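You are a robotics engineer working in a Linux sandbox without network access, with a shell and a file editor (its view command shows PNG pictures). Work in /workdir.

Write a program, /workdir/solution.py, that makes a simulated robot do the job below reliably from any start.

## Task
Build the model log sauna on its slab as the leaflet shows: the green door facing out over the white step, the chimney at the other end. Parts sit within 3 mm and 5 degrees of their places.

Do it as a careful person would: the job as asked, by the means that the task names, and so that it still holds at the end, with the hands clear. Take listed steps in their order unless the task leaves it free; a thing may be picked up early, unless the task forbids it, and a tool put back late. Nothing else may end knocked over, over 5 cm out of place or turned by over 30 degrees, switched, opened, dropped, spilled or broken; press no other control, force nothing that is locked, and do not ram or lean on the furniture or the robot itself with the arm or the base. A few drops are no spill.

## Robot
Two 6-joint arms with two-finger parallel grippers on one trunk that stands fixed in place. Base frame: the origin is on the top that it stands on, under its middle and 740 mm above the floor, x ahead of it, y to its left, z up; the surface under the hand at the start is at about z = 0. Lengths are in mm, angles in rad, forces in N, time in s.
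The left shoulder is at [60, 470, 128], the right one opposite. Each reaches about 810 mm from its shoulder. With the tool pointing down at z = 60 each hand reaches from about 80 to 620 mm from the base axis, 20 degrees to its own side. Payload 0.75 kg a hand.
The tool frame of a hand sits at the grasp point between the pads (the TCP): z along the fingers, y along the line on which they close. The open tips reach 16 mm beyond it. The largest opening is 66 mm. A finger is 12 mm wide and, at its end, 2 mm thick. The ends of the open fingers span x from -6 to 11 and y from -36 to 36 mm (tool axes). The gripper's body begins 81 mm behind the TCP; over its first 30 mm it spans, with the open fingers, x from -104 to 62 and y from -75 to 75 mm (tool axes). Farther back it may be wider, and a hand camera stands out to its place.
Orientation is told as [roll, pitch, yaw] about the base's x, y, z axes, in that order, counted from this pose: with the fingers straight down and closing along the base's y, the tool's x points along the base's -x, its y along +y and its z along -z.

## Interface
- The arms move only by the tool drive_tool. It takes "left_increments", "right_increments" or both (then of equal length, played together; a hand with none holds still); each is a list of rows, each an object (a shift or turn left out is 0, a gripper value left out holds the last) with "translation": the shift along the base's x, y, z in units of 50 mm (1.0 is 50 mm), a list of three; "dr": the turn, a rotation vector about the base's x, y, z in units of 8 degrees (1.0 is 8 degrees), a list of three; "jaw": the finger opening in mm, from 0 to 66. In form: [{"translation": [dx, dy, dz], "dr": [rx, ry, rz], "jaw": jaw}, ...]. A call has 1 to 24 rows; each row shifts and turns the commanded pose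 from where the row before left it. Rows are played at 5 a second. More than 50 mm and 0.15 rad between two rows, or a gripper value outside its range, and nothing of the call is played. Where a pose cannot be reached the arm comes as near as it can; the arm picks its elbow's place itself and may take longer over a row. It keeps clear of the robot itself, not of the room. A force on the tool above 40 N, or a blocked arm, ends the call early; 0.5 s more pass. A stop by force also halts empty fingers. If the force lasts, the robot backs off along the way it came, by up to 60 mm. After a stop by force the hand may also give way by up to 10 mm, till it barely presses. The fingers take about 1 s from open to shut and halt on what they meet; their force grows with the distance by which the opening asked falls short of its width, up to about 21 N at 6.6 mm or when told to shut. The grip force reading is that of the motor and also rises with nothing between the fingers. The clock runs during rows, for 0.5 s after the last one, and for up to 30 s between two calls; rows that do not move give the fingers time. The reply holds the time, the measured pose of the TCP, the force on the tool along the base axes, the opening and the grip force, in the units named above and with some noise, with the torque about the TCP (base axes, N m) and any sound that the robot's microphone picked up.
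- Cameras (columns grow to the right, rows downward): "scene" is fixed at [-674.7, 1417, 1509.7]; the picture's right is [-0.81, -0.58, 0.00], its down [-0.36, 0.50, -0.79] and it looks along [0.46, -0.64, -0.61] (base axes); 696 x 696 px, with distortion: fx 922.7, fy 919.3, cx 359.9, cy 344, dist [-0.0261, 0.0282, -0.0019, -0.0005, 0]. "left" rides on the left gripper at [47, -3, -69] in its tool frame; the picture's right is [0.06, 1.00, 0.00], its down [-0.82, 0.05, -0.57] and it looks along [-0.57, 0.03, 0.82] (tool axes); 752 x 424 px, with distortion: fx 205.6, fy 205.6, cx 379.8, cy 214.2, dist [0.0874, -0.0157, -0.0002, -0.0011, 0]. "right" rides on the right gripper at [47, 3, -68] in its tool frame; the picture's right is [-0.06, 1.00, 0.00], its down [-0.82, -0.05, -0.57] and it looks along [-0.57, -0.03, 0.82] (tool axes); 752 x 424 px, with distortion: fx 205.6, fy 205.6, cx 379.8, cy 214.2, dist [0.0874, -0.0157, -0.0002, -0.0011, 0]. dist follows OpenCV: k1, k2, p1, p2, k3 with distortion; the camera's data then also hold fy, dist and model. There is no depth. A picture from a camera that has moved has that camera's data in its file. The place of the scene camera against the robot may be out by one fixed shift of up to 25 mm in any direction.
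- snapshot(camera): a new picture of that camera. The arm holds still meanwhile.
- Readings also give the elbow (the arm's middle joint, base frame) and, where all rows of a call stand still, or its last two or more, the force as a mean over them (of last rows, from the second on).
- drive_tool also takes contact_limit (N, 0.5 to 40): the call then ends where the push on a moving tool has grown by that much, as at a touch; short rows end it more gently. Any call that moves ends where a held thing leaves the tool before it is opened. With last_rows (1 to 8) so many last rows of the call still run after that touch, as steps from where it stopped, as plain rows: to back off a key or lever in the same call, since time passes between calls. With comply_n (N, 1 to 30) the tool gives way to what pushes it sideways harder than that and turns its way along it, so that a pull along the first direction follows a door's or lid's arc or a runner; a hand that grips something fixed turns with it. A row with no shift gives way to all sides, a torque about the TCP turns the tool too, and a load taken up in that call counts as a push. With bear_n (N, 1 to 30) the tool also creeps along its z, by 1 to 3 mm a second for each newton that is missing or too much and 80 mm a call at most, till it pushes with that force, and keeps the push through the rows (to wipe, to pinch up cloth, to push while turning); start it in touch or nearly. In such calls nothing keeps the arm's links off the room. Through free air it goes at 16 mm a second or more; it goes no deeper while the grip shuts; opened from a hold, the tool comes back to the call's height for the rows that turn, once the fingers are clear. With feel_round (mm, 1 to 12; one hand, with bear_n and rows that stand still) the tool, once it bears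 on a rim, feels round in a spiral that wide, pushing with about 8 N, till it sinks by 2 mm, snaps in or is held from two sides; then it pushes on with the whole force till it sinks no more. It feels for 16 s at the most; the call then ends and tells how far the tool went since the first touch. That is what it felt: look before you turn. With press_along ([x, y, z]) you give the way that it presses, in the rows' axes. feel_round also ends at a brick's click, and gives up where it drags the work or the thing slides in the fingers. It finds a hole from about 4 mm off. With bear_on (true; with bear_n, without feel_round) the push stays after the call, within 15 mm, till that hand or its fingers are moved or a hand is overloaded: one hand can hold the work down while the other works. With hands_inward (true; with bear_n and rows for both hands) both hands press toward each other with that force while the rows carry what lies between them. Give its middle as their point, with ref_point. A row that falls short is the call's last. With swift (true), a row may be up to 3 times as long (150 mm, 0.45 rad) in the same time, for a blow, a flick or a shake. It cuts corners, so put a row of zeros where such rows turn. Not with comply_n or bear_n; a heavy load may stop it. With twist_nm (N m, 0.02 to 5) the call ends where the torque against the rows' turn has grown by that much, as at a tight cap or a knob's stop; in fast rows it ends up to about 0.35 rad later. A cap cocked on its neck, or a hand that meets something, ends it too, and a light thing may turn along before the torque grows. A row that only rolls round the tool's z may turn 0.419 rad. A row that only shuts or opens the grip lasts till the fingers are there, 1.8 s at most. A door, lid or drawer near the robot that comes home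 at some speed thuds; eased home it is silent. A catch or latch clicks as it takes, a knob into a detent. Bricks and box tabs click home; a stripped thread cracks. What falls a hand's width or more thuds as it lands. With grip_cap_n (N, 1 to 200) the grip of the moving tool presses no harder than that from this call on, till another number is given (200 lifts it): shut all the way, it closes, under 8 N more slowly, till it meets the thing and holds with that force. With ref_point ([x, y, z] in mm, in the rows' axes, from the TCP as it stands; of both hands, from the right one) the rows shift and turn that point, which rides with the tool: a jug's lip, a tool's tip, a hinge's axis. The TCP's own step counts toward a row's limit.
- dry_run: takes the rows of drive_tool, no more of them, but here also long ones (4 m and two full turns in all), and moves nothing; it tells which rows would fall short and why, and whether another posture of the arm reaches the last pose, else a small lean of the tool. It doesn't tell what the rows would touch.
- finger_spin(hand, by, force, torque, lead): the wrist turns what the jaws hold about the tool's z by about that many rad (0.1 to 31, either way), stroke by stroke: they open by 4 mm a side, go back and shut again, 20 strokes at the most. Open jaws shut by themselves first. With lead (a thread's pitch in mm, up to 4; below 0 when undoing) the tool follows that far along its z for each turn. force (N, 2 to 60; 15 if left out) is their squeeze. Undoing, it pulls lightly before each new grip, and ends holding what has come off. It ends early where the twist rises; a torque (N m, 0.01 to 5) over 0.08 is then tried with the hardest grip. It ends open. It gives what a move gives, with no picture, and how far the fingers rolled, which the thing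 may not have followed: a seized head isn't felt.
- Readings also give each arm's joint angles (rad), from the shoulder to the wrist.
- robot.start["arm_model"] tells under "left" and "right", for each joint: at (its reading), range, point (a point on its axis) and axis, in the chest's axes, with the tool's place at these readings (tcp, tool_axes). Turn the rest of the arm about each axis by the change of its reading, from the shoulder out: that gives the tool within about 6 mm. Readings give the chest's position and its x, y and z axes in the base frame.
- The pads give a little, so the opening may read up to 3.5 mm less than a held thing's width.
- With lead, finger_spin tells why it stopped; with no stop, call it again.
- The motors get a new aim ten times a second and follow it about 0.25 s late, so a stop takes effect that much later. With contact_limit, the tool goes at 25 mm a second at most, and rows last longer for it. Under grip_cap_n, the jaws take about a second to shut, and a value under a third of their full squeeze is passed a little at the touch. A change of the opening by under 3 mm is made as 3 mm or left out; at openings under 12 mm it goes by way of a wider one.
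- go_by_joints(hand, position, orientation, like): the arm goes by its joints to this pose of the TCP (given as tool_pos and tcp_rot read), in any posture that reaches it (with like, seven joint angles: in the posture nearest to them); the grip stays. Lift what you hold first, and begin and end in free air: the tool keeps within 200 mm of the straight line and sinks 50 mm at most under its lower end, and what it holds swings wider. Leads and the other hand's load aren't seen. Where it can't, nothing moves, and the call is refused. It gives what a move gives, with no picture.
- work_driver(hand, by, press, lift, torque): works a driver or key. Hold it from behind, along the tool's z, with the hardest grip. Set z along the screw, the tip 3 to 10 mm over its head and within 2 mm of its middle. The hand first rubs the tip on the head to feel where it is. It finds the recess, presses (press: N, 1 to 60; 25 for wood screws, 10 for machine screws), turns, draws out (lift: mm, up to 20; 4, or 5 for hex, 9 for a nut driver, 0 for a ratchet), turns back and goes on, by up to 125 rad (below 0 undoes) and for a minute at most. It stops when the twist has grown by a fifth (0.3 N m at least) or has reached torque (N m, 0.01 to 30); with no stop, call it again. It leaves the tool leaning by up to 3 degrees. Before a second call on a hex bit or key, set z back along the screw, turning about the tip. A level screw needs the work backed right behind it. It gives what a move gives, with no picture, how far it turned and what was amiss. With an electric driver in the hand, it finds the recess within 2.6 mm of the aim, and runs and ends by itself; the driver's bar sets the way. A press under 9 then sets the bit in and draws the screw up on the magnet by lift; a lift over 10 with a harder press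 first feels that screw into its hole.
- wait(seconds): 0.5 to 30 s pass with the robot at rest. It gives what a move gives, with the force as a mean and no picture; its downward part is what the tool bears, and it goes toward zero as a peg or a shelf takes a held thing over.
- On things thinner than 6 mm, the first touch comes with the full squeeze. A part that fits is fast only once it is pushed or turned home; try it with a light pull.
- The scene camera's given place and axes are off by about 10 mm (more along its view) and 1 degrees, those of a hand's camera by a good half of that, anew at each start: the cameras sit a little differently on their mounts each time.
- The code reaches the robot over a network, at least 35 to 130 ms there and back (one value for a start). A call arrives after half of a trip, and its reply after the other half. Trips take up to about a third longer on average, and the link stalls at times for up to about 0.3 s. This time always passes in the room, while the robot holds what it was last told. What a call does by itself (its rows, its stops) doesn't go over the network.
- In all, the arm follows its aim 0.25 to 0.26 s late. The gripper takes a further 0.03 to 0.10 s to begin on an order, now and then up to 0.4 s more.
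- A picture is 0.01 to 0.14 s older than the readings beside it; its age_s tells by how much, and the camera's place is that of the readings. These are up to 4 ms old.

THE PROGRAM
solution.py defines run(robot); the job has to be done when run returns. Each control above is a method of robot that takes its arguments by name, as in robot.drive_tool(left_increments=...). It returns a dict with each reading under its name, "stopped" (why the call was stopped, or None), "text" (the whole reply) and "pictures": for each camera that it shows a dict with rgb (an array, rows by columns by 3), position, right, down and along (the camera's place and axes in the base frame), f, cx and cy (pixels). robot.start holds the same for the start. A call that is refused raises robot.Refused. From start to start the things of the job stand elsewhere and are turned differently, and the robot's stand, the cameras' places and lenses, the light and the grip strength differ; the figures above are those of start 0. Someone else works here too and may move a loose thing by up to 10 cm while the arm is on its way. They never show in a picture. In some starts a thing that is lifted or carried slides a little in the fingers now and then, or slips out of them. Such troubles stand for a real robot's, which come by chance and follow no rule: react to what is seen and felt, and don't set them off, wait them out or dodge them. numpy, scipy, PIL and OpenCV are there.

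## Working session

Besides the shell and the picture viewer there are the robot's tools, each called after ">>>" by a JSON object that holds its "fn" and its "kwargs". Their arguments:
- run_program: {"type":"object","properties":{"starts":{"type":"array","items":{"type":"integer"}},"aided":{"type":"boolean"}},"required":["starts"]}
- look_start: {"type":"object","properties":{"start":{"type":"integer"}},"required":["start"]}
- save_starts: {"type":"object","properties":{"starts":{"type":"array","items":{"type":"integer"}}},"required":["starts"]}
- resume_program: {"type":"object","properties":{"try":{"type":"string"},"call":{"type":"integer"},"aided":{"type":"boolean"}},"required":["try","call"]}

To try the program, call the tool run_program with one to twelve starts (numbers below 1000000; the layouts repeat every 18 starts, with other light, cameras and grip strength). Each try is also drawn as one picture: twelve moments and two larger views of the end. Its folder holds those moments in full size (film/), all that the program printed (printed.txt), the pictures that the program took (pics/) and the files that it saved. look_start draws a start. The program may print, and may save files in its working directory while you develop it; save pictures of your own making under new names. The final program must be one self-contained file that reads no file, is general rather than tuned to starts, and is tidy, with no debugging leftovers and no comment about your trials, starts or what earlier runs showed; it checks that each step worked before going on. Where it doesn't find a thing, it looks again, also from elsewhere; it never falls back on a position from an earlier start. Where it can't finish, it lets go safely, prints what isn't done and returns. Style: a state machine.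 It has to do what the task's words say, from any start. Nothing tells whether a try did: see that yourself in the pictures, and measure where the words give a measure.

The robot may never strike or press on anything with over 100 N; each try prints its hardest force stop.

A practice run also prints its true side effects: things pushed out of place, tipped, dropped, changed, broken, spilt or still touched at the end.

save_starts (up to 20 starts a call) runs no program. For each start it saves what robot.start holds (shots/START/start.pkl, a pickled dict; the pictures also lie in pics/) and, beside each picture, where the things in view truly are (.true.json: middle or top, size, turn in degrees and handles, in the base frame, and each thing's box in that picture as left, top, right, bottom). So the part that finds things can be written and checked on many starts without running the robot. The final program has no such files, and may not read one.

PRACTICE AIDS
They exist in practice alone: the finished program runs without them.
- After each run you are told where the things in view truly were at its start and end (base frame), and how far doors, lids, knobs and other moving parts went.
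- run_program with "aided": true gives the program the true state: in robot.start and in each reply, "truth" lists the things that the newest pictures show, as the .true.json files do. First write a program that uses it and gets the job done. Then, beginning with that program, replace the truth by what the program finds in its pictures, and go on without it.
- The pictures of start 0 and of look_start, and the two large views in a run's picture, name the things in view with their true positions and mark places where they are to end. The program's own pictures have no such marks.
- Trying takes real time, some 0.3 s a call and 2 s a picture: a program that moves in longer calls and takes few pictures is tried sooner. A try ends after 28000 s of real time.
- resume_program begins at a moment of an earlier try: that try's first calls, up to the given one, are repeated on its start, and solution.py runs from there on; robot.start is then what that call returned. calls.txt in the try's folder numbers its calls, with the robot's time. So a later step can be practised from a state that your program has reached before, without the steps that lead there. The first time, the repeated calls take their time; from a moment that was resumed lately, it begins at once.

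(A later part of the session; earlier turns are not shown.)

```bash
cd /workdir; ls; wc -l src/*; cat src/a_*.py src/b_*.py
```

```text
dev
pics
runs
shots
solution.py
src
start0
v
    67 src/a_head.py
   139 src/b_shapes.py
   138 src/c_edges.py
    63 src/d_kin.py
   193 src/e_arm.py
   221 src/f_world.py
   203 src/g_find.py
   345 src/h_plan.py
   529 src/i_main.py
  1898 total
"""Builds the model log sauna with two arms, guided by their hand cameras."""
import itertools
from collections import namedtuple
from contextlib import suppress

import cv2
import numpy as np
from scipy.ndimage import distance_transform_edt, gaussian_filter, map_coordinates
from scipy.optimize import least_squares
from scipy.spatial import ConvexHull, KDTree
from scipy.spatial.transform import Rotation


# ---------------------------------------------------------------- poses

def pose(at=(0, 0, 0), turn=(0, 0, 0)):
    """4 x 4 pose from a position and a rotation vector or matrix."""
    T = np.eye(4)
    T[:3, :3] = turn if np.ndim(turn) == 2 else cv2.Rodrigues(np.array(turn, float))[0]
    T[:3, 3] = at
    return T


def flat(x, y, z, yaw):
    return pose((x, y, z), (0, 0, yaw))


def inv(T):
    return pose(-T[:3, :3].T @ T[:3, 3], T[:3, :3].T)


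def apply(T, points):
    return np.asarray(points, float) @ T[:3, :3].T + T[:3, 3]


def rotvec(R):
    return Rotation.from_matrix(R[:3, :3]).as_rotvec()


def nudge(step):
    """Pose of a small step (shift, rotation vector)."""
    return pose(step[:3], step[3:])


def step_of(T):
    return np.r_[T[:3, 3], rotvec(T)]


def adjoint(T):
    """Carries a small step from T's own frame into its parent's."""
    R = T[:3, :3]
    return np.block([[R, np.cross(T[:3, 3], R.T).T], [np.zeros((3, 3)), R]])


def rolled(T, angle):
    return T @ pose(turn=(angle, 0, 0))


def roll_of(T):
    """How far a pose is turned about its own x from where its y is level."""
    return np.arctan2(T[2, 1], T[2, 2])


def unit(v):
    return v / np.maximum(np.linalg.norm(v, axis=-1, keepdims=True), 1e-12)


# ---------------------------------------------------------------- the kit's shapes (mm)

TABLE, WOOD, PALE, PALE_NOTCH, PALE_END, SLATE, WHITE, GREEN, SHINGLE, BRICK, STONE, SOOT, FINGER = range(13)

DIM = dict(half_w=10., half_h=11.7, web=6., round=6.3, notch=10.55, chamfer=1.5, short=55., long=70.,
           slab_x=89.6, slab_y=114.5, slab_t=17.9, house_y=8., step_x=24.9, step_y0=-108., step_y1=-84.5, step_h=7.,
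           door_x=17., door_y0=-12.5, door_y1=-4.5, door_z=11.3,
           g_eave=18., g_top=55.7, g_slot=8.3, g_floor=43.7, b_w=7., b_h=8.7, b_web=3.95, b_round=4.4, b_notch=10.6, b_chamfer=1.35,
           r_x=92.3, r_y=104.9, r_slope=0.533, r_t=4.35, r_board=5.85, r_top=68.1, r_board_y=104.9, s_y=51.8, s_out=13.5, r_gap=13.5,
           s_top=67.2, c_body=10., c_cap=12., c_cap_t=3.6, c_flue=6., c_h=46.,
           l_lean=170., l_top=295., l_half=210.)


class Shape:
    """A solid made of convex pieces, each given as (material, corner points)."""

    def __init__(self, pieces):
        self.planes, self.materials, ends, normals, sharp = [], [], [], [], []
        count = 0
        for material, points in pieces:
            hull = ConvexHull(np.array(points, float))
            faces = np.where((material == PALE) & (abs(hull.equations[:, 0]) > 0.9), PALE_END, material)
            planes, first = np.unique(hull.equations.round(6), axis=0, return_index=True)
            self.planes.append(planes)
            self.materials.append(faces[first])
            for face, corners in enumerate(hull.simplices):
                for k, other in enumerate(hull.neighbors[face]):
                    pair = hull.equations[[face, other], :3]
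                    if other > face and pair[0] @ pair[1] < 0.9999:
                        ends.append(np.delete(corners, k) + count)
                        normals.append(pair)
                        sharp.append(pair[0] @ pair[1] < 0.65 or faces[face] != faces[other])
            count += len(points)
        self.points = np.vstack([points for _, points in pieces]).astype(float)
        self.ends, self.normals, self.sharp = np.array(ends), np.array(normals), np.array(sharp)
        self.low, self.high = self.points.min(0), self.points.max(0)
        self.middle = (self.low + self.high) / 2
        wires = [np.linspace(a, b, int(np.linalg.norm(b - a) / 10) + 2) for a, b in self.points[self.ends]]
        self.wires = np.unique(np.vstack(wires).round(), axis=0)

    def depth(self, points):
        """How far points lie inside the solid; below zero, about how far outside."""
        return -np.min([(points @ planes[:, :3].T + planes[:, 3]).max(-1) for planes in self.planes], axis=0)

    def span(self, frame):
        """How far the solid reaches from a frame's origin toward its -y and its +y."""
        return [100 - self.cast(apply(frame, (0, 100 * s, 0)), -s * frame[None, :3, 1])[0][0] for s in (-1, 1)]

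    def cast(self, origin, rays):
        """Distance, material and surface normal of each ray's first hit."""
        depth, material, normal = np.full(len(rays), np.inf), np.zeros(len(rays), int), np.zeros((len(rays), 3))
        with np.errstate(divide='ignore', invalid='ignore'):
            a, b = (self.low - origin) / rays, (self.high - origin) / rays
            near = np.flatnonzero(np.minimum(a, b).max(1).clip(0) <= np.maximum(a, b).min(1))
            for planes, made_of in zip(self.planes, self.materials) if len(near) else ():
                slope = rays[near] @ planes[:, :3].T
                reach = -(planes[:, :3] @ origin + planes[:, 3]) / slope
                entries = np.where(slope < 0, reach, -np.inf)
                enter = entries.max(1)
                hit = (enter > 0) & (enter < np.where(slope >= 0, reach, np.inf).min(1)) & (enter < depth[near])
                face = entries[hit].argmax(1)
                depth[near[hit]], material[near[hit]], normal[near[hit]] = enter[hit], made_of[face], planes[face, :3]
        return depth, material, normal


def box(xs, ys, zs):
    return list(itertools.product(xs, ys, zs))


def log_pieces(material, notch_at, half_w, half_h, web, radius, d, floor=-np.inf):
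    """A log along x about its own middle, notched from above and below near both ends."""
    arc = np.radians([0, 30, 60, 90])
    section = [(sy * (half_w - radius + radius * np.cos(a)), max(sz * (half_h - radius + radius * np.sin(a)), floor))
               for sy in (-1, 1) for sz in (-1, 1) for a in arc]
    lip = half_h - d['chamfer']

    def end(x, inward):
        return ([(x, y, np.clip(z, -lip, lip)) for y, z in section]
                + [(x + inward * d['chamfer'], y, z) for y, z in section])

    inner, outer = notch_at - d['notch'], notch_at + d['notch']
    pieces = [(material, end(-inner, 1) + end(inner, -1))]
    for s in (-1, 1):
        pieces.append((material, end(s * outer, s) + [(s * (notch_at + 25), y, z) for y, z in section]))
        pieces.append((PALE_NOTCH if material == PALE else material, box((s * inner, s * outer), (-half_w, half_w), (max(-web, floor), web))))
    return pieces


def kit(d):
    """The shapes by name. Logs have their origin on their axis, all else under its middle."""
    def log(notch_at, **more):
        return log_pieces(WOOD, notch_at, d['half_w'], d['half_h'], d['web'], d['round'], d, **more)

    def prism(outline, half):
        return [(x, y, z) for x, z in outline for y in (-half, half)]

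    slab = [(SLATE, box((-d['slab_x'], d['slab_x']), (-d['slab_y'], d['slab_y']), (0, d['slab_t']))),
            (WHITE, box((-d['step_x'], d['step_x']), (d['step_y0'], d['step_y1']), (d['slab_t'], d['slab_t'] + d['step_h'])))]
    for s in (-1, 1):
        slab += [(m, np.array(p) + (0, d['house_y'] + s * d['long'], 18)) for m, p in log(d['short'], floor=-1)]
    door = [(GREEN, box((-d['door_x'], d['door_x']), (d['door_y0'], d['door_y1']), (-d['door_z'], d['door_z'])))]
    foot, inner, outer = d['half_h'] - d['web'], d['short'] - d['notch'], d['short'] + d['notch']
    gable = [prism([(-inner, 0), (inner, 0), (inner, foot), (-inner, foot)], 10),
             prism([(-d['g_slot'], foot), (d['g_slot'], foot), (d['g_slot'], d['g_floor']), (-d['g_slot'], d['g_floor'])], 10)]
    roof = [(SHINGLE, box((-d['r_board'], d['r_board']), ys, (d['r_x'] * d['r_slope'], d['r_top'])))
            for ys in ((-d['r_board_y'], d['s_y'] - d['r_gap']), (d['s_y'] + d['r_gap'], d['r_board_y']))]
    for s in (-1, 1):
        gable.append(prism([(s * outer, 0), (s * 80, 0), (s * 80, foot), (s * outer, foot)], 10))
        gable.append(prism([(s * d['g_slot'], foot), (s * 80, foot), (s * 80, d['g_eave']), (s * d['g_slot'], d['g_top'])], 10))
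        peak, tilt = (d['r_x'] - d['r_t'] * d['r_slope']) * d['r_slope'], d['r_t'] * d['r_slope']
        roof.append((SHINGLE, prism([(0, peak), (0, peak + d['r_t'] + tilt * d['r_slope']), (s * d['r_x'], d['r_t']), (s * (d['r_x'] - tilt), 0)], d['r_y'])))
    socket = (-d['s_out'], d['s_out']), (d['s_y'] - d['s_out'], d['s_y'] + d['s_out'])
    roof += [(SHINGLE, box(*socket, (48, d['s_top'] - 0.1))), (STONE, box(*socket, (d['s_top'] - 0.1, d['s_top'])))]
    body, cap, flue = [(-d[k], d[k]) for k in ('c_body', 'c_cap', 'c_flue')]
    chimney = [(BRICK, box(body, body, (0, d['c_h'] - d['c_cap_t']))), (SHINGLE, box(cap, cap, (d['c_h'] - d['c_cap_t'], d['c_h']))),
               (SOOT, box(flue, flue, (d['c_h'], d['c_h'] + 0.1)))]
    top = (d['l_lean'], d['l_top'])
    leaflet = [(WHITE, prism([(0, 0), (2, 0), top, (top[0] + 2, top[1])], d['l_half'])),
               (WHITE, box((1, 190), (-d['l_half'], d['l_half']), (0, 2)))]
    return dict(slab=slab, long=log(d['long']), short=log(d['short']), door=log(d['short']) + door,
                gable=[(WOOD, p) for p in gable], roof=roof, chimney=chimney, leaflet=leaflet,
                beam=log_pieces(PALE, d['long'], d['b_w'], d['b_h'], d['b_web'], d['b_round'], dict(notch=d['b_notch'], chamfer=d['b_chamfer'])))


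KIT = dict(long=6, door=2, short=2, gable=2, beam=1, roof=1, chimney=1)
LOGS = ('long', 'short', 'door', 'beam')
MARKS = dict(slab=WHITE, door=GREEN, roof=STONE, chimney=SOOT)      # what tells front from back, or top from bottom
SHAPES = {name: Shape(pieces) for name, pieces in kit(DIM).items()}


def finger(s):
    """All of a finger that can block the hand camera's view, in the tool's frame with the jaws shut."""
    tip = [(x, s * y, 15.7) for x in (-2, 8) for y in (0, 1.5)]
    return Shape([(FINGER, tip + [(-26, s * 6, -50), (-26, s * 31, -50), (22, s * 31, -50), (22, s * 6, -50)]),
                  (FINGER, box((-40, 30), (s * 5.5, s * 120), (-47, -100)))])


FINGERS = [finger(-1), finger(1)]
FINGER_RIM = np.array([(-14.41, 3.35, -20), (-1.93, 0, 15.73), (8.04, 0, 15.73), (8.04, 1.38, 15.73), (15.26, 16.69, -20)])
```

```bash
cd /workdir; cat src/c_*.py src/d_*.py
```

```text
# ---------------------------------------------------------------- outlines in pictures

# Each material's brightness, red-to-green and green-to-blue ratio, as logarithms.
COLOURS = np.array([(4.85, .18, .29), (4.4, .38, .33), (5.2, .12, .25), (5.06, .12, .25), (4.7, .12, .25), (4.4, -.06, -.14), (5.4, 0, -.02),
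                    (4.4, -.55, .3), (4.65, 0, -.02), (4.1, .6, .15), (5.1, 0, 0), (4.1, 0, 0), (3.4, .03, .05)])
TO_COLOUR = np.array([(1 / 3, 1 / 3, 1 / 3), (1, -1, 0), (0, 1, -1)])
SHADING = np.diag([.6, .04, .06]) ** 2 + np.outer([0, .045, .075], [0, .045, .075])
BLACK_LEVEL = 12.


class Lens:
    def __init__(self, picture):
        self.focal, self.centre = np.array([picture['f'], picture['fy']]), np.array([picture['cx'], picture['cy']])
        self.dist, self.size = np.array(picture['dist'], float), np.array(picture['rgb'].shape[1::-1])
        matrix = np.array([[self.focal[0], 0, self.centre[0]], [0, self.focal[1], self.centre[1]], [0, 0, 1]])
        grid = np.stack(np.meshgrid(*[np.arange(1.5, n, 4) for n in self.size]), -1)
        until = (cv2.TERM_CRITERIA_COUNT, 50, 0)
        plane = cv2.undistortPointsIter(grid.reshape(-1, 1, 2), matrix, self.dist, None, None, until).reshape(grid.shape)
        self.rays = np.dstack([plane, np.ones(grid.shape[:2])])
        self.widest = (plane ** 2).sum(-1).max()

    def project(self, points):
        """Pixels of points in the camera's frame; far off the picture for those it cannot see."""
        x, y = np.moveaxis(points[..., :2] / np.maximum(points[..., 2:], 1e-6), -1, 0)
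        k1, k2, p1, p2, k3 = self.dist
        r2 = x * x + y * y
        gain = 1 + r2 * (k1 + r2 * (k2 + r2 * k3))
        bent = np.stack([x * gain + 2 * p1 * x * y + p2 * (r2 + 2 * x * x), y * gain + p1 * (r2 + 2 * y * y) + 2 * p2 * x * y], -1)
        return np.where((r2 < self.widest)[..., None], bent * self.focal + self.centre, -1e4)


def sample(image, pixels, border=0):
    """The image's values at any pixels, and the border value outside it."""
    listed = pixels.reshape(-1, 2).astype(np.float32)
    padded = np.resize(listed, (len(listed) // 512 + 1, 512, 2))
    values = cv2.remap(image, padded, None, cv2.INTER_LINEAR, borderValue=(border,) * 4)
    return values.reshape(-1, *image.shape[2:])[:len(listed)].reshape(pixels.shape[:-1] + image.shape[2:])


def cast(scene, rays):
    """First hit of each ray among the (shape, pose in the camera's frame) of a scene."""
    depth, material = np.full(len(rays), np.inf), np.full(len(rays), TABLE)
    normal, index = np.zeros((len(rays), 3)), np.full(len(rays), -1)
    for k, (shape, T) in enumerate(scene):
        d, m, n = shape.cast(inv(T)[:3, 3], rays @ T[:3, :3])
        hit = d < depth
        depth[hit], material[hit], normal[hit], index[hit] = d[hit], m[hit], n[hit] @ T[:3, :3].T, k
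    return depth, material, normal, index


class Outline:
    """Points on the visible edges of some members of a scene, and the materials on both sides."""

    def __init__(self, lens, clear, scene, members, spacing=5.):
        columns = []
        for k in members:
            shape, T = scene[k]
            a, b = shape.points[shape.ends.T]
            facing = np.einsum('efk,ek->ef', shape.normals, inv(T)[:3, 3] - a) > 0
            edges = np.flatnonzero((facing[:, 0] != facing[:, 1]) | (facing[:, 0] & shape.sharp))
            length = np.linalg.norm(b - a, axis=1)[edges]
            counts = np.where(length > 2.4, np.ceil(length / 1.2), 0).astype(int)
            edge = np.repeat(edges, counts)
            share = np.concatenate([np.zeros(0)] + [(np.arange(n) + 0.5) / n for n in counts])
            local = a[edge] + share[:, None] * (b - a)[edge]
            columns.append((np.full(len(edge), k), edge, share, local, apply(T, local), unit(b - a)[edge] @ T[:3, :3].T))
        self.member, self.edge, self.share, self.local, self.point, self.along = map(np.concatenate, zip(*columns))
        self.pixel = lens.project(self.point)
        self.tangent = (lens.project(self.point + 0.05 * self.along) - self.pixel) / 0.05
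        stride = 1.2 * np.linalg.norm(self.tangent, axis=1)
        seen = (self.pixel > 0).all(1) & (self.pixel < lens.size - 1).all(1) & (stride > 0.15) & (stride < 100)
        travelled = np.cumsum(np.where(seen, stride, 0)) // spacing
        self.keep(seen & (np.diff(travelled, prepend=-1) > 0))
        self.keep(sample(clear, self.pixel) > 0.99)
        self.tangent = unit(self.tangent)
        self.normal = self.tangent[:, ::-1] * (1, -1)
        across = unit(np.cross(self.point, self.along))
        rate = ((lens.project(self.point + 0.05 * across) - self.pixel) * self.normal).sum(1) / 0.05
        rate = np.where(abs(rate) > 1e-3, rate, 1e-3)[:, None]
        self.across, self.sight = across / rate, across * rate
        sides = [cast(scene, self.point + s * 0.04 * self.across) for s in (-1, 1)]
        depth, self.material, normal, index = (np.stack(pair, 1) for pair in zip(*sides))
        distance = np.linalg.norm(self.point, axis=1)
        behind = (depth.clip(0, 9) - 1) * distance[:, None]
        near = np.minimum(behind[:, 0], behind[:, 1])
        self.step = abs(behind[:, 0] - behind[:, 1]) > 3
        stuff = np.where(self.material == PALE_NOTCH, PALE, self.material)
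        differ = self.step | (stuff[:, 0] != stuff[:, 1]) | ((normal[:, 0] * normal[:, 1]).sum(1) < 0.65)
        own = ((index == self.member[:, None]) & (behind < 9)).any(1)
        self.keep((near > -1.5) & own & differ)

    def keep(self, chosen):
        vars(self).update({name: column[chosen] for name, column in vars(self).items()})

    def responses(self, image, clear, reach):
        """Edge strength along each point's normal, in steps of one pixel: as a change from one material to the other, and of brightness alone."""
        offsets = np.arange(-reach - 3, reach + 4)
        line = self.pixel[:, None] + offsets[:, None] * self.normal[:, None]
        profile = sum(sample(image, line + t * self.tangent[:, None], 100) for t in (-1.5, 0, 1.5)) / 3
        slope = profile[:, 2:] - profile[:, :-2]
        level = (profile[:, 2:] + profile[:, :-2]) / 2
        faint = (self.material[:, 0] == self.material[:, 1]) | (np.isin(self.material.max(1), (PALE, PALE_NOTCH)) & (self.material.min(1) == TABLE))
        change = np.where(faint[:, None], 0, COLOURS[self.material[:, 1]] - COLOURS[self.material[:, 0]])
        axis = change @ np.linalg.inv(SHADING)
        axes = np.stack([axis / ((axis * change).sum(1, keepdims=True) + 1e-9), np.outer(np.where(faint, 2.5, 1.4), (1, 0, 0))]) @ TO_COLOUR
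        strength = np.einsum('nkc,anc->ank', slope / level, axes)
        strength[1] = abs(strength[1]) * (self.material != GREEN).all(1, keepdims=True)
        free = sample(clear, line) > 0.99
        return slope, level, axes, faint, np.where(free[:, 2:] & free[:, :-2], strength, 0)

    def match(self, image, clear, reach):
        """Finds each point's edge within its reach (pixels): sets its miss, its weight and its plane of sight."""
        reach = np.broadcast_to(reach, len(self.point))[:, None]
        widest = int(np.ceil(reach.max(initial=1)))
        slope, level, axes, faint, strengths = self.responses(image, clear, widest)
        strength = strengths.max(0)
        offsets, rows = np.arange(-widest, widest + 1), np.arange(len(strength))
        inner = strength[:, 2:-2]
        peaks = inner.clip(0, 1) * (inner >= strength[:, 1:-3]) * (inner >= strength[:, 3:-1]) * (abs(offsets) <= reach + 0.5)
        best = (peaks * np.exp(-0.5 * (offsets / (0.8 * reach)) ** 2)).argmax(1)
        window = slope[rows[:, None], best[:, None] + np.arange(5)] / level[rows, best + 2][:, None]
        fine = np.einsum('nkc,nc->nk', window, axes[strengths[:, rows, best + 2].argmax(0), rows])
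        fine *= np.sign(fine[:, 2:3])
        top = fine[:, 1:4].argmax(1) + 1
        left, middle, right = (fine[rows, top + k] for k in (-1, 0, 1))
        vertex = (0.5 * (left - right) / np.minimum(left - 2 * middle + right, -1e-6)).clip(-0.7, 0.7)
        self.offset = offsets[best] + top - 2 + vertex
        self.worth = np.where(faint, 0.3, 1)
        self.weight = ((peaks[rows, best] - 0.1) / 0.2).clip(0, 1) * self.worth
        sight = unit(np.cross(self.point + self.offset[:, None] * self.across, self.along))
        self.sight = sight / (sight * self.across).sum(1, keepdims=True)
        self.miss = (self.sight * self.point).sum(1)

    def slopes(self):
        """How each point's miss changes as its thing steps along and about the camera's axes."""
        return np.c_[self.sight, np.cross(self.point, self.sight)]


# ---------------------------------------------------------------- arm kinematics

JOINTS = [0, 1, 3, 4, 5, 6]
DOWN = np.diag([-1., 1., -1., 1.])


class Chain:
    """Kinematics of one arm, taken from the robot's own description of it."""

    def __init__(self, start, side):
        model = start['arm_model'][side]
        chest = pose(start['chest position'])
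        axes, points = unit(np.array(model['axis'])[JOINTS]), apply(chest, np.array(model['point'])[JOINTS])
        self.limits = np.array(model['range'])[JOINTS]
        T, zero_axes, zero_points = np.eye(4), [], []
        for axis, point, angle in zip(axes, points, np.array(model['at'])[JOINTS]):
            zero_axes.append(T[:3, :3] @ axis)
            zero_points.append(apply(T, point))
            T = T @ pose(point) @ pose(turn=-angle * axis) @ pose(-point)
        self.sign = np.round(np.sum(zero_axes, axis=1))
        self.shoulder = zero_points[1].round()
        self.upper = (zero_points[2] - self.shoulder) * (1, 0, 1)
        self.fore = np.linalg.norm(zero_points[4] - zero_points[2])
        self.hand = np.linalg.norm(apply(chest, model['tcp']) - points[4])

    def frames(self, q):
        """The frame of each joint and, last, of the tool."""
        T, frames = np.eye(4), []
        offsets = [self.shoulder, (0, 0, 0), self.upper, (0, 0, self.fore), (0, 0, 0), (0, 0, 0)]
        for offset, axis, angle in zip(offsets, np.eye(3)[[2, 1, 1, 2, 1, 2]], q * self.sign):
            T = T @ pose(offset, axis * angle)
            frames.append(T)
        return frames + [T @ pose((0, 0, self.hand))]

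    def tool(self, q):
        return self.frames(q)[-1]

    def jacobian(self, q):
        """The tool's step, in its own frame, for a turn of each joint."""
        *joints, tool = self.frames(q)
        return np.array([adjoint(inv(tool) @ T)[:, 3 + k] * s for T, k, s in zip(joints, (2, 1, 1, 2, 1, 2), self.sign)]).T

    def slack(self, T):
        """How far the wrist could still be stretched out at this tool pose."""
        return np.linalg.norm(self.upper) + self.fore - np.linalg.norm(T[:3, 3] - self.hand * T[:3, 2] - self.shoulder)

    def solve(self, T):
        """Joint angles, elbow up, that reach the pose or come nearest to it."""
        wrist = T[:3, 3] - self.hand * T[:3, 2] - self.shoulder
        upper, far = np.linalg.norm(self.upper), np.linalg.norm(wrist)
        heading, lean = np.arctan2(wrist[1], wrist[0]), np.arctan2(np.hypot(*wrist[:2]), wrist[2])
        first = lean - np.arccos(np.clip((far ** 2 + upper ** 2 - self.fore ** 2) / (2 * far * upper), -1, 1))
        second = lean + np.arccos(np.clip((far ** 2 - upper ** 2 + self.fore ** 2) / (2 * far * self.fore), -1, 1))
        M = (pose(turn=(0, 0, heading)) @ pose(turn=(0, second, 0)))[:3, :3].T @ T[:3, :3]
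        shoulder = first - np.arctan2(self.upper[0], self.upper[2])
        return self.sign * [heading, shoulder, second - shoulder, np.arctan2(M[1, 2], M[0, 2]),
                            np.arccos(np.clip(M[2, 2], -1, 1)), np.arctan2(M[2, 1], -M[2, 0])]


def read_tool(reply, side):
    return pose(reply[side + '_tool_pos'], Rotation.from_euler('xyz', reply[side + '_tcp_rot']).as_matrix()) @ DOWN
```

```bash
cd /workdir; cat src/e_*.py src/f_*.py
```

```text
# ---------------------------------------------------------------- moving an arm

PLAY = np.array([4.5, 12, 6, 1.5, 1.5, 4]) / 1000      # how far each joint trails its command, rad
SCATTER = np.array([.7, 2, 3, 2.5, 2.5, 3]) / 1000     # how exactly it makes a small step, rad
SLIP = np.array([1.4, 2.5, 3.5, 4, 4, 4]) / 1000     # a joint that has moved this far is sliding, rad
OPEN = 66.
# Points of the hand, in the tool's frame, and how far the robot keeps each of them from the arm's own foot.
BULK = np.array([(x, s * y, z, keep) for x, y, z, keep in ((1, 37, -65, 160), (-130, 45, -112, 95), (119, 27, -73, 73)) for s in (-1, 1)])


class Stopped(Exception):
    """A move ended early: the tool met something or lost what it held."""


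def between(A, B, share):
    """The pose that lies this share of the straight way from A to B."""
    turn = pose(turn=share * rotvec(B @ inv(A)))[:3, :3]
    return pose(A[:3, 3] + share * (B[:3, 3] - A[:3, 3]), turn @ A[:3, :3])


def gap(A, B):
    """Shift and turn from A to B along the world's axes."""
    return np.r_[B[:3, 3] - A[:3, 3], rotvec(B @ inv(A))]


def raised(T, height):
    return pose((0, 0, height)) @ T


class Arm:
    """One arm. Poses are true poses in the world; the errors of its readings are learnt from pictures."""

    def __init__(self, robot, side):
        self.robot, self.side, self.sign = robot, side, 1 if side == 'left' else -1
        self.chain = Chain(robot.start, side)
        self.aim = read_tool(robot.start, side)
        self.errors, self.lead, self.troubles = np.zeros(23), np.zeros(6), []
        self.take(robot.start)

    def take(self, reply):
        self.q = self.chain.solve(read_tool(reply, self.side))
        self.width = reply[self.side + '_gripper_width']

    def ends(self):
        """The errors at the shoulder and at the tool."""
        shoulder = pose(self.chain.shoulder)
        return shoulder @ nudge(np.r_[self.errors[6:11], 0]) @ inv(shoulder), nudge(self.errors[11:17] + self.errors[17:])

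    def tool(self, q=None):
        base, tip = self.ends()
        return base @ self.chain.tool((self.q if q is None else q) + self.errors[:6]) @ tip

    def sensitivity(self, q):
        """The tool's step, in its own frame, for a change of each error."""
        at_shoulder = adjoint(inv(self.tool(q)) @ pose(self.chain.shoulder))[:, :5]
        return np.hstack([self.chain.jacobian(q + self.errors[:6]), at_shoulder, np.eye(6), np.eye(6)])

    def joints(self, T):
        base, tip = self.ends()
        return self.chain.solve(inv(base) @ T @ inv(tip)) - self.errors[:6]

    def command(self, q):
        """About the command that holds the joints at these angles: the farther out the tool is, the lower it hangs."""
        T = self.chain.tool(q)
        return raised(T, 0.035 * self.radius(T) - 13)

    def slack(self, T):
        """Reach to spare at this pose, both for the true arm and for its command."""
        base, tip = self.ends()
        return min(self.chain.slack(inv(base) @ T @ inv(tip)), self.chain.slack(self.command(self.joints(T))))

    def foot_room(self, T):
        """How much nearer to the arm's own foot the hand could come."""
        points = apply(self.command(self.joints(T)), BULK[:, :3])
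        return (np.linalg.norm(points - (*self.chain.shoulder[:2], 11), axis=1) - BULK[:, 3]).min()

    def overreach(self, T):
        """By how much (mm) a pose would have to come nearer to be reached with ease."""
        bend = self.chain.solve(self.command(self.joints(T)))[4]
        return max(0, 5 - self.slack(T), 60 * (bend + 0.06 - self.chain.limits[4, 1]))

    def radius(self, T):
        return np.linalg.norm(T[:2, 3] - self.chain.shoulder[:2])

    def drawn_in(self, T, by):
        return pose(np.r_[unit(self.chain.shoulder[:2] - T[:2, 3]) * max(by, 0), 0]) @ T

    def within_reach(self, T):
        """The pose drawn in toward the shoulder as far as need be; where that does not help, the wrist is eased."""
        for _ in range(16):
            excess, spare = self.overreach(T), self.radius(T) - 280
            if not excess:
                break
            if spare > 1:
                T = self.drawn_in(T, min(excess + 2, spare))
            else:
                T = pose(T[:3, 3], self.tool(self.joints(T) - 0.05 * np.eye(6)[4])[:3, :3])
        return T

    def at_ease(self, T):
        """Whether a pose is clear of the arm's own foot and of the joints' ends."""
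        q = self.joints(T)
        return not self.overreach(T) and self.foot_room(T) > 10 and (abs(q - self.chain.limits.mean(1)) < np.ptp(self.chain.limits, axis=1) / 2 - 0.15).all()

    def drive(self, aims, jaw=None, still=0, **options):
        """Plays commanded poses, cut into rows that the robot accepts."""
        rows, q, aimed = [], self.q, self.chain.solve(self.aim)
        for A, B in zip([self.aim] + aims, aims):
            step = gap(A, B)
            count = int(max(np.linalg.norm(step[:3]) / 45, np.linalg.norm(step[3:]) / 0.14)) + 1
            rows += [dict(translation=(step[:3] / 50 / count).tolist(), dr=(step[3:] / np.radians(8) / count).tolist())] * count
        rows += [dict(translation=[0, 0, 0])] * still
        if jaw is not None:
            rows[0] = dict(rows[0], jaw=float(jaw))
        self.aim = aims[-1] if aims else self.aim
        for first in range(0, len(rows), 24):
            reply = self.robot.drive_tool(**{self.side + '_increments': rows[first:first + 24]}, **options)
            self.take(reply)
            if reply['stopped']:
                self.aim, self.lead = read_tool(reply, self.side), np.zeros(6)
                raise Stopped(reply['stopped'])
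            if 'out of reach' in reply['text']:
                self.aim, self.lead = self.command(self.q), np.zeros(6)
                return
        moved = self.q - q
        self.lead = self.lead + self.chain.solve(self.aim) - aimed - moved
        sliding = np.where(abs(moved) > 0.02, 1, np.sign(moved) == np.sign(self.lead)) * abs(moved) > SLIP
        self.lead = np.where(sliding, np.sign(moved) * PLAY, self.lead)

    def travel(self, poses, **options):
        """A long, quick move; it ends within about a centimetre."""
        drift = gap(self.command(self.q), self.aim)[:3]
        self.aim = pose(drift.clip(-7, 7) - drift) @ self.aim
        self.drive([self.command(self.joints(T)) for T in poses], **options)
        self.lead = self.lead / 2

    def must_be_near(self, T, distance):
        if np.linalg.norm(gap(self.tool(), T) * (1, 1, 1, 150, 150, 150)) > distance:
            raise Stopped('the arm did not get there')

    def aims_for(self, steps):
        """Commands for these joint steps from here; each begins by taking up the joints' play."""
        heading = np.sign(steps[-1])
        onward = heading * np.maximum(PLAY - heading * self.lead, np.where(abs(steps[-1]) < SLIP, SLIP / 2, 0))
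        way = np.where(heading != 0, onward, self.lead.clip(-0.6 * PLAY, 0.6 * PLAY) - self.lead)
        return [self.chain.tool(self.chain.solve(self.aim) + way + step) for step in steps]

    def glide(self, T, stride=12., **options):
        """A short, straight move; it ends within a few millimetres."""
        here = self.tool()
        count = int(np.linalg.norm(gap(here, T)[:3]) / stride) + 1
        self.drive(self.aims_for([self.joints(between(here, T, (k + 1) / count)) - self.q for k in range(count)]), **options)

    def settle(self, T, within, point=(0, 0, 0), tries=12):
        """Brings a point of the tool to its place in T, within (x, y, z, roll, pitch, yaw); tells whether it got there."""
        for _ in range(tries):
            self.must_be_near(T, 35)
            here = self.tool() @ pose(point)
            miss = gap(here, T @ pose(point)) / within
            if abs(miss).max() < 1:
                return True
            J = adjoint(pose(turn=here[:3, :3]) @ pose(-np.array(point))) @ self.chain.jacobian(self.q) / np.c_[within]
            self.drive(self.aims_for([self.best_step(J, miss)]))
        return False

    def best_step(self, J, miss):
        """Of the steps that would end within bounds, the one likely to leave the least miss; joints that are not needed stay still."""
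        choices = []
        for used in list(itertools.product((False, True), repeat=6))[1:]:
            step, used = np.zeros(6), np.array(used)
            step[used] = np.linalg.lstsq(J[:, used], miss, rcond=None)[0]
            scatter = used * (SCATTER + 0.1 * (PLAY - np.sign(step) * self.lead).clip(0) + 0.03 * abs(step))
            left = J @ step - miss
            choices.append((abs(left).max() > 0.85, (left ** 2).sum() + ((J * scatter) ** 2).sum(), step.tolist()))
        return np.array(min(choices)[2])

    def above(self, T, height):
        """The pose from which the shoulder alone lowers the tool by this height into T."""
        return self.tool(self.joints(T) - self.dip(T, height))

    def dip(self, T, height):
        return np.eye(6)[1] * height / self.radius(T)

    def lower(self, height):
        """Lowers the tool by the shoulder alone, so that the other joints stay where friction holds them."""
        count, sag = int(abs(height) / 4) + 1, self.chain.solve(self.aim) - self.q - self.lead
        self.drive(self.aims_for([self.dip(self.tool(), height * (k + 1) / count) for k in range(count)]))
        self.lead = self.chain.solve(self.aim) - self.q - sag

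    def jaws(self, width):
        self.drive([], jaw=width, still=2)


# ---------------------------------------------------------------- what is known of the world

def spread(shift, lift, tilt, turn):
    """Standard deviations of a pose, from mm (level, up) and degrees (tilt, turn)."""
    return np.r_[shift, shift, lift, np.radians([tilt, tilt, turn])]


ARM_SPREAD = np.r_[np.radians([1.2, .6, .8, 2.5, 2.5, 2.5]), 6, 6, 2, np.radians([.3, .3]), spread(1, 1.2, .25, .1)]
VIEW_SPREAD = spread(.6, .6, .2, .15)
MOUNT_SPREAD = np.r_[3.5, 3.5, 7, .007, .007, .007]
FITS = 0.52                                            # the least share of a thing's edges that must be found


class Camera:
    """A hand camera. Its true place on the gripper is found from the fingers' outline."""

    def __init__(self, robot, arm):
        picture = robot.start['pictures'][arm.side]
        U, _, V = np.linalg.svd(np.c_[picture['right'], picture['down'], picture['along']])
        self.robot, self.arm, self.lens, self.masks = robot, arm, Lens(picture), {}
        self.mount = inv(read_tool(robot.start, arm.side)) @ pose(picture['position'], U @ V)

    def calibrate(self, views):
        """Takes views at one opening: only the fingers are dark in nearly all of them."""
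        red = np.percentile([view.rgb[..., 0] for view in views], 80, axis=0).astype(np.float32)
        red = cv2.resize(red, None, fx=3, fy=3, interpolation=cv2.INTER_CUBIC)
        dark = red < np.percentile(red, [15, 70]).mean() + 4
        distance = (distance_transform_edt(~dark) - distance_transform_edt(dark)) / 3
        rim = np.vstack([np.linspace(*FINGER_RIM[edge], count + 2)[1:-1] for edge, count in (([1, 0], 12), ([1, 2], 5), ([3, 4], 12))])
        rim = np.vstack([(rim + (0, views[0].width / 2, 0)) * (1, s, 1) for s in (-1, 1)])

        def misses(step):
            pixels = self.lens.project(apply(inv(self.mount @ nudge(step * MOUNT_SPREAD)), rim))
            return np.r_[map_coordinates(distance, 3 * pixels.T[::-1] + 1, order=1, mode='nearest'), step]

        guesses = [np.r_[shift, 0, 0, 0] for shift in itertools.product(np.arange(-3.5, 3.6, 0.7), repeat=3)]
        best = least_squares(misses, min(guesses, key=lambda step: abs(misses(step)).clip(0, 8).sum()), loss='soft_l1')
        self.mount, self.masks = self.mount @ nudge(best.x * MOUNT_SPREAD), {}

    def clear(self, width):
        """1 where the fingers leave the view free."""
        width = 2 * int(width / 2)
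        if width not in self.masks:
            fingers = [(shape, inv(self.mount) @ pose((0, s * width / 2, 0))) for shape, s in zip(FINGERS, (-1, 1))]
            free = np.isinf(cast(fingers, self.lens.rays.reshape(-1, 3))[0]).reshape(self.lens.rays.shape[:2])
            free = cv2.resize(free.astype(np.float32), tuple(self.lens.size)) > 0.5
            self.masks[width] = cv2.erode(free.astype(np.float32), np.ones((5, 5)))
        return self.masks[width]

    def sight(self, tool, width, points):
        """How well points show from this tool pose, leaving other things aside: 1 for all of them from 100 mm."""
        points = apply(inv(tool @ self.mount), points)
        return (sample(self.clear(width), self.lens.project(points)) * 100 / np.linalg.norm(points, axis=1)).mean()

    def shoot(self):
        self.arm.take(self.robot.wait(seconds=0.5))
        return View(self, self.robot.snapshot(camera=self.arm.side)['pictures'][self.arm.side]['rgb'])


class View:
    """A picture with the state of the arm that took it."""

    def __init__(self, camera, rgb):
        self.camera, self.arm, self.lens = camera, camera.arm, camera.lens
        self.rgb, self.q, self.width = rgb, camera.arm.q, camera.arm.width

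    def image(self):
        return self.rgb.astype(np.float32) + BLACK_LEVEL

    def clear(self):
        return self.camera.clear(self.width)

    def pose(self):
        return self.arm.tool(self.q) @ self.camera.mount

    def sight(self, points):
        return self.camera.sight(self.arm.tool(self.q), self.width, points)


class Body:
    """A thing. Its pose is kept against its parent: the table (None), the slab or an arm."""

    def __init__(self, kind):
        self.parent = self.local = self.goal = None
        self.become(kind)

    def become(self, kind):
        self.kind, self.shape = kind, SHAPES[kind]
        return self

    def pose(self):
        if isinstance(self.parent, Arm):
            return self.parent.tool() @ self.local
        return self.parent.pose() @ self.local if self.parent else self.local

    def roll(self):
        return roll_of(self.pose()) if self.kind in LOGS else 0

    def stance(self):
        """The pose by which the thing is gripped: a log counts as upright, however far it has rolled."""
        return rolled(self.pose(), -self.roll())

    def points(self):
        return apply(self.pose(), self.shape.wires)


class Tally:
    """Edge points found and expected: those that fix a thing along x, along y and in turn, those of its mark, and all."""

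    def __init__(self, sums):
        shares = sums[:, 0] / (sums[:, 1] + 1e-9)
        self.sums, self.score, self.mark = sums, (shares[:3].min() + shares[4]) / 2, shares[3]
        self.found, self.seen = sums[4]
        self.net = 2 * self.found - self.seen


class World:
    """The poses of all things and the errors of both arms, with their joint covariance."""

    def __init__(self, arms):
        self.arms = arms
        self.slab, self.leaflet, self.probe = Body('slab'), Body('leaflet'), Body('long')
        self.parts = [Body(kind) for kind, count in KIT.items() for _ in range(count)]
        owners = arms + [self.slab, self.leaflet, self.probe] + self.parts
        ends = np.cumsum([0] + [len(owner.errors) if owner in arms else 6 for owner in owners])
        self.rows = {owner: np.arange(a, b) for owner, a, b in zip(owners, ends, ends[1:])}
        self.cov = np.zeros((ends[-1], ends[-1]))
        for arm in arms:
            self.doubt(self.rows[arm][:-6], ARM_SPREAD)

    def known(self):
        return [body for body in [self.slab, self.leaflet, self.probe] + self.parts if body.local is not None]

    def scene(self, without=None):
        return [(body.shape, body.pose()) for body in self.known() if body is not without]

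    def doubt(self, rows, deviations):
        self.cov[rows], self.cov[:, rows] = 0, 0
        self.cov[rows, rows] = deviations ** 2

    def put(self, body, local, deviations, parent=None):
        body.parent, body.local = parent, local
        self.doubt(self.rows[body], deviations)

    def loosen(self, body, deviations):
        """Allows for a move of the thing, by so much along and about its parent's axes."""
        J = adjoint(inv(body.local)) * deviations
        self.cov[np.ix_(self.rows[body], self.rows[body])] += J @ J.T

    def state(self):
        return [arm.errors for arm in self.arms], [(body, body.local) for body in self.known()], self.cov.copy()

    def restore(self, state, step=None):
        """Goes back to a state, and on from there by a step."""
        step = np.zeros(len(self.cov)) if step is None else step
        for arm, errors in zip(self.arms, state[0]):
            arm.errors = errors + step[self.rows[arm]]
        for body, local in state[1]:
            body.local = local @ nudge(step[self.rows[body]])
        self.cov = state[2].copy()

    def trace(self, view, members):
        """The members' outline in a view, and the function that gives its slopes against the whole state."""
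        eye = inv(view.pose())
        bodies = self.known()
        poses = [eye @ body.pose() for body in bodies]
        outline = Outline(view.lens, view.clear(), [(body.shape, T) for body, T in zip(bodies, poses)], [bodies.index(m) for m in members])
        outline.body = np.array(bodies, object)[outline.member]
        by_arm = adjoint(inv(view.camera.mount)) @ view.arm.sensitivity(view.q)

        def slopes():
            J, in_camera = np.zeros((len(outline.point), len(self.cov))), outline.slopes()
            for body in members:
                own = np.flatnonzero(outline.body == body)
                J[np.ix_(own, self.rows[body])] = in_camera[own] @ adjoint(eye @ body.pose())
                if body.parent is self.slab:
                    J[np.ix_(own, self.rows[self.slab])] = in_camera[own] @ adjoint(eye @ self.slab.pose())
                if body.parent is not view.arm:
                    J[np.ix_(own, self.rows[view.arm])] = -in_camera[own] @ by_arm
            return J
        return outline, slopes

    def fit(self, view, members, widest=30.):
        """Updates all that is known from the members' edges in a view. Gives a tally for each of them."""
        view.arm.errors = np.r_[view.arm.errors[:-6], np.zeros(6)]
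        self.doubt(self.rows[view.arm][-6:], VIEW_SPREAD)
        before, image, step = self.state(), view.image(), np.zeros(len(self.cov))
        share, rounds_left = 1., 2
        while rounds_left:
            outline, slopes = self.trace(view, members)
            J = slopes()
            reach = (share * np.minimum(2.5 * np.sqrt(((J @ self.cov) * J).sum(1).clip(0)), widest)).clip(2.5)
            outline.match(image, view.clear(), reach)
            J, scale = slopes(), np.maximum(0.7, reach / 3)
            weight = outline.weight / (scale ** 2 + outline.miss ** 2) / 6
            H = J.T @ (J * weight[:, None])
            after = np.linalg.solve(np.eye(len(H)) + self.cov @ H, self.cov)
            step = after @ (H @ step - J.T @ (weight * outline.miss))
            self.restore(before, step)
            share, rounds_left = share * 0.65, rounds_left - (reach.max(initial=0) < 3)
        self.cov = (after + after.T) / 2
        self.outline = outline
        counts = np.c_[outline.weight * (abs(outline.miss) < 2), outline.worth]
        tallies = {}
        for body in members:
            own, marked = outline.body == body, (outline.material == MARKS.get(body.kind)).any(1)
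            tallies[body] = Tally(np.c_[J[:, self.rows[body][[0, 1, 5]]] ** 2, own & marked, own].T @ counts)
        return tallies

    def check(self, view, members, needed=FITS, widest=30.):
        """Like fit, but learns nothing from members that do not fit; they are left out and returned."""
        state, strays = self.state(), []
        while members:
            tallies = self.fit(view, members, widest)
            worst = min(members, key=lambda body: tallies[body].score if tallies[body].seen > 15 else 1)
            if tallies[worst].seen <= 15 or tallies[worst].score >= needed:
                break
            self.restore(state)
            strays.append(worst)
            members = [body for body in members if body is not worst]
        return strays
```

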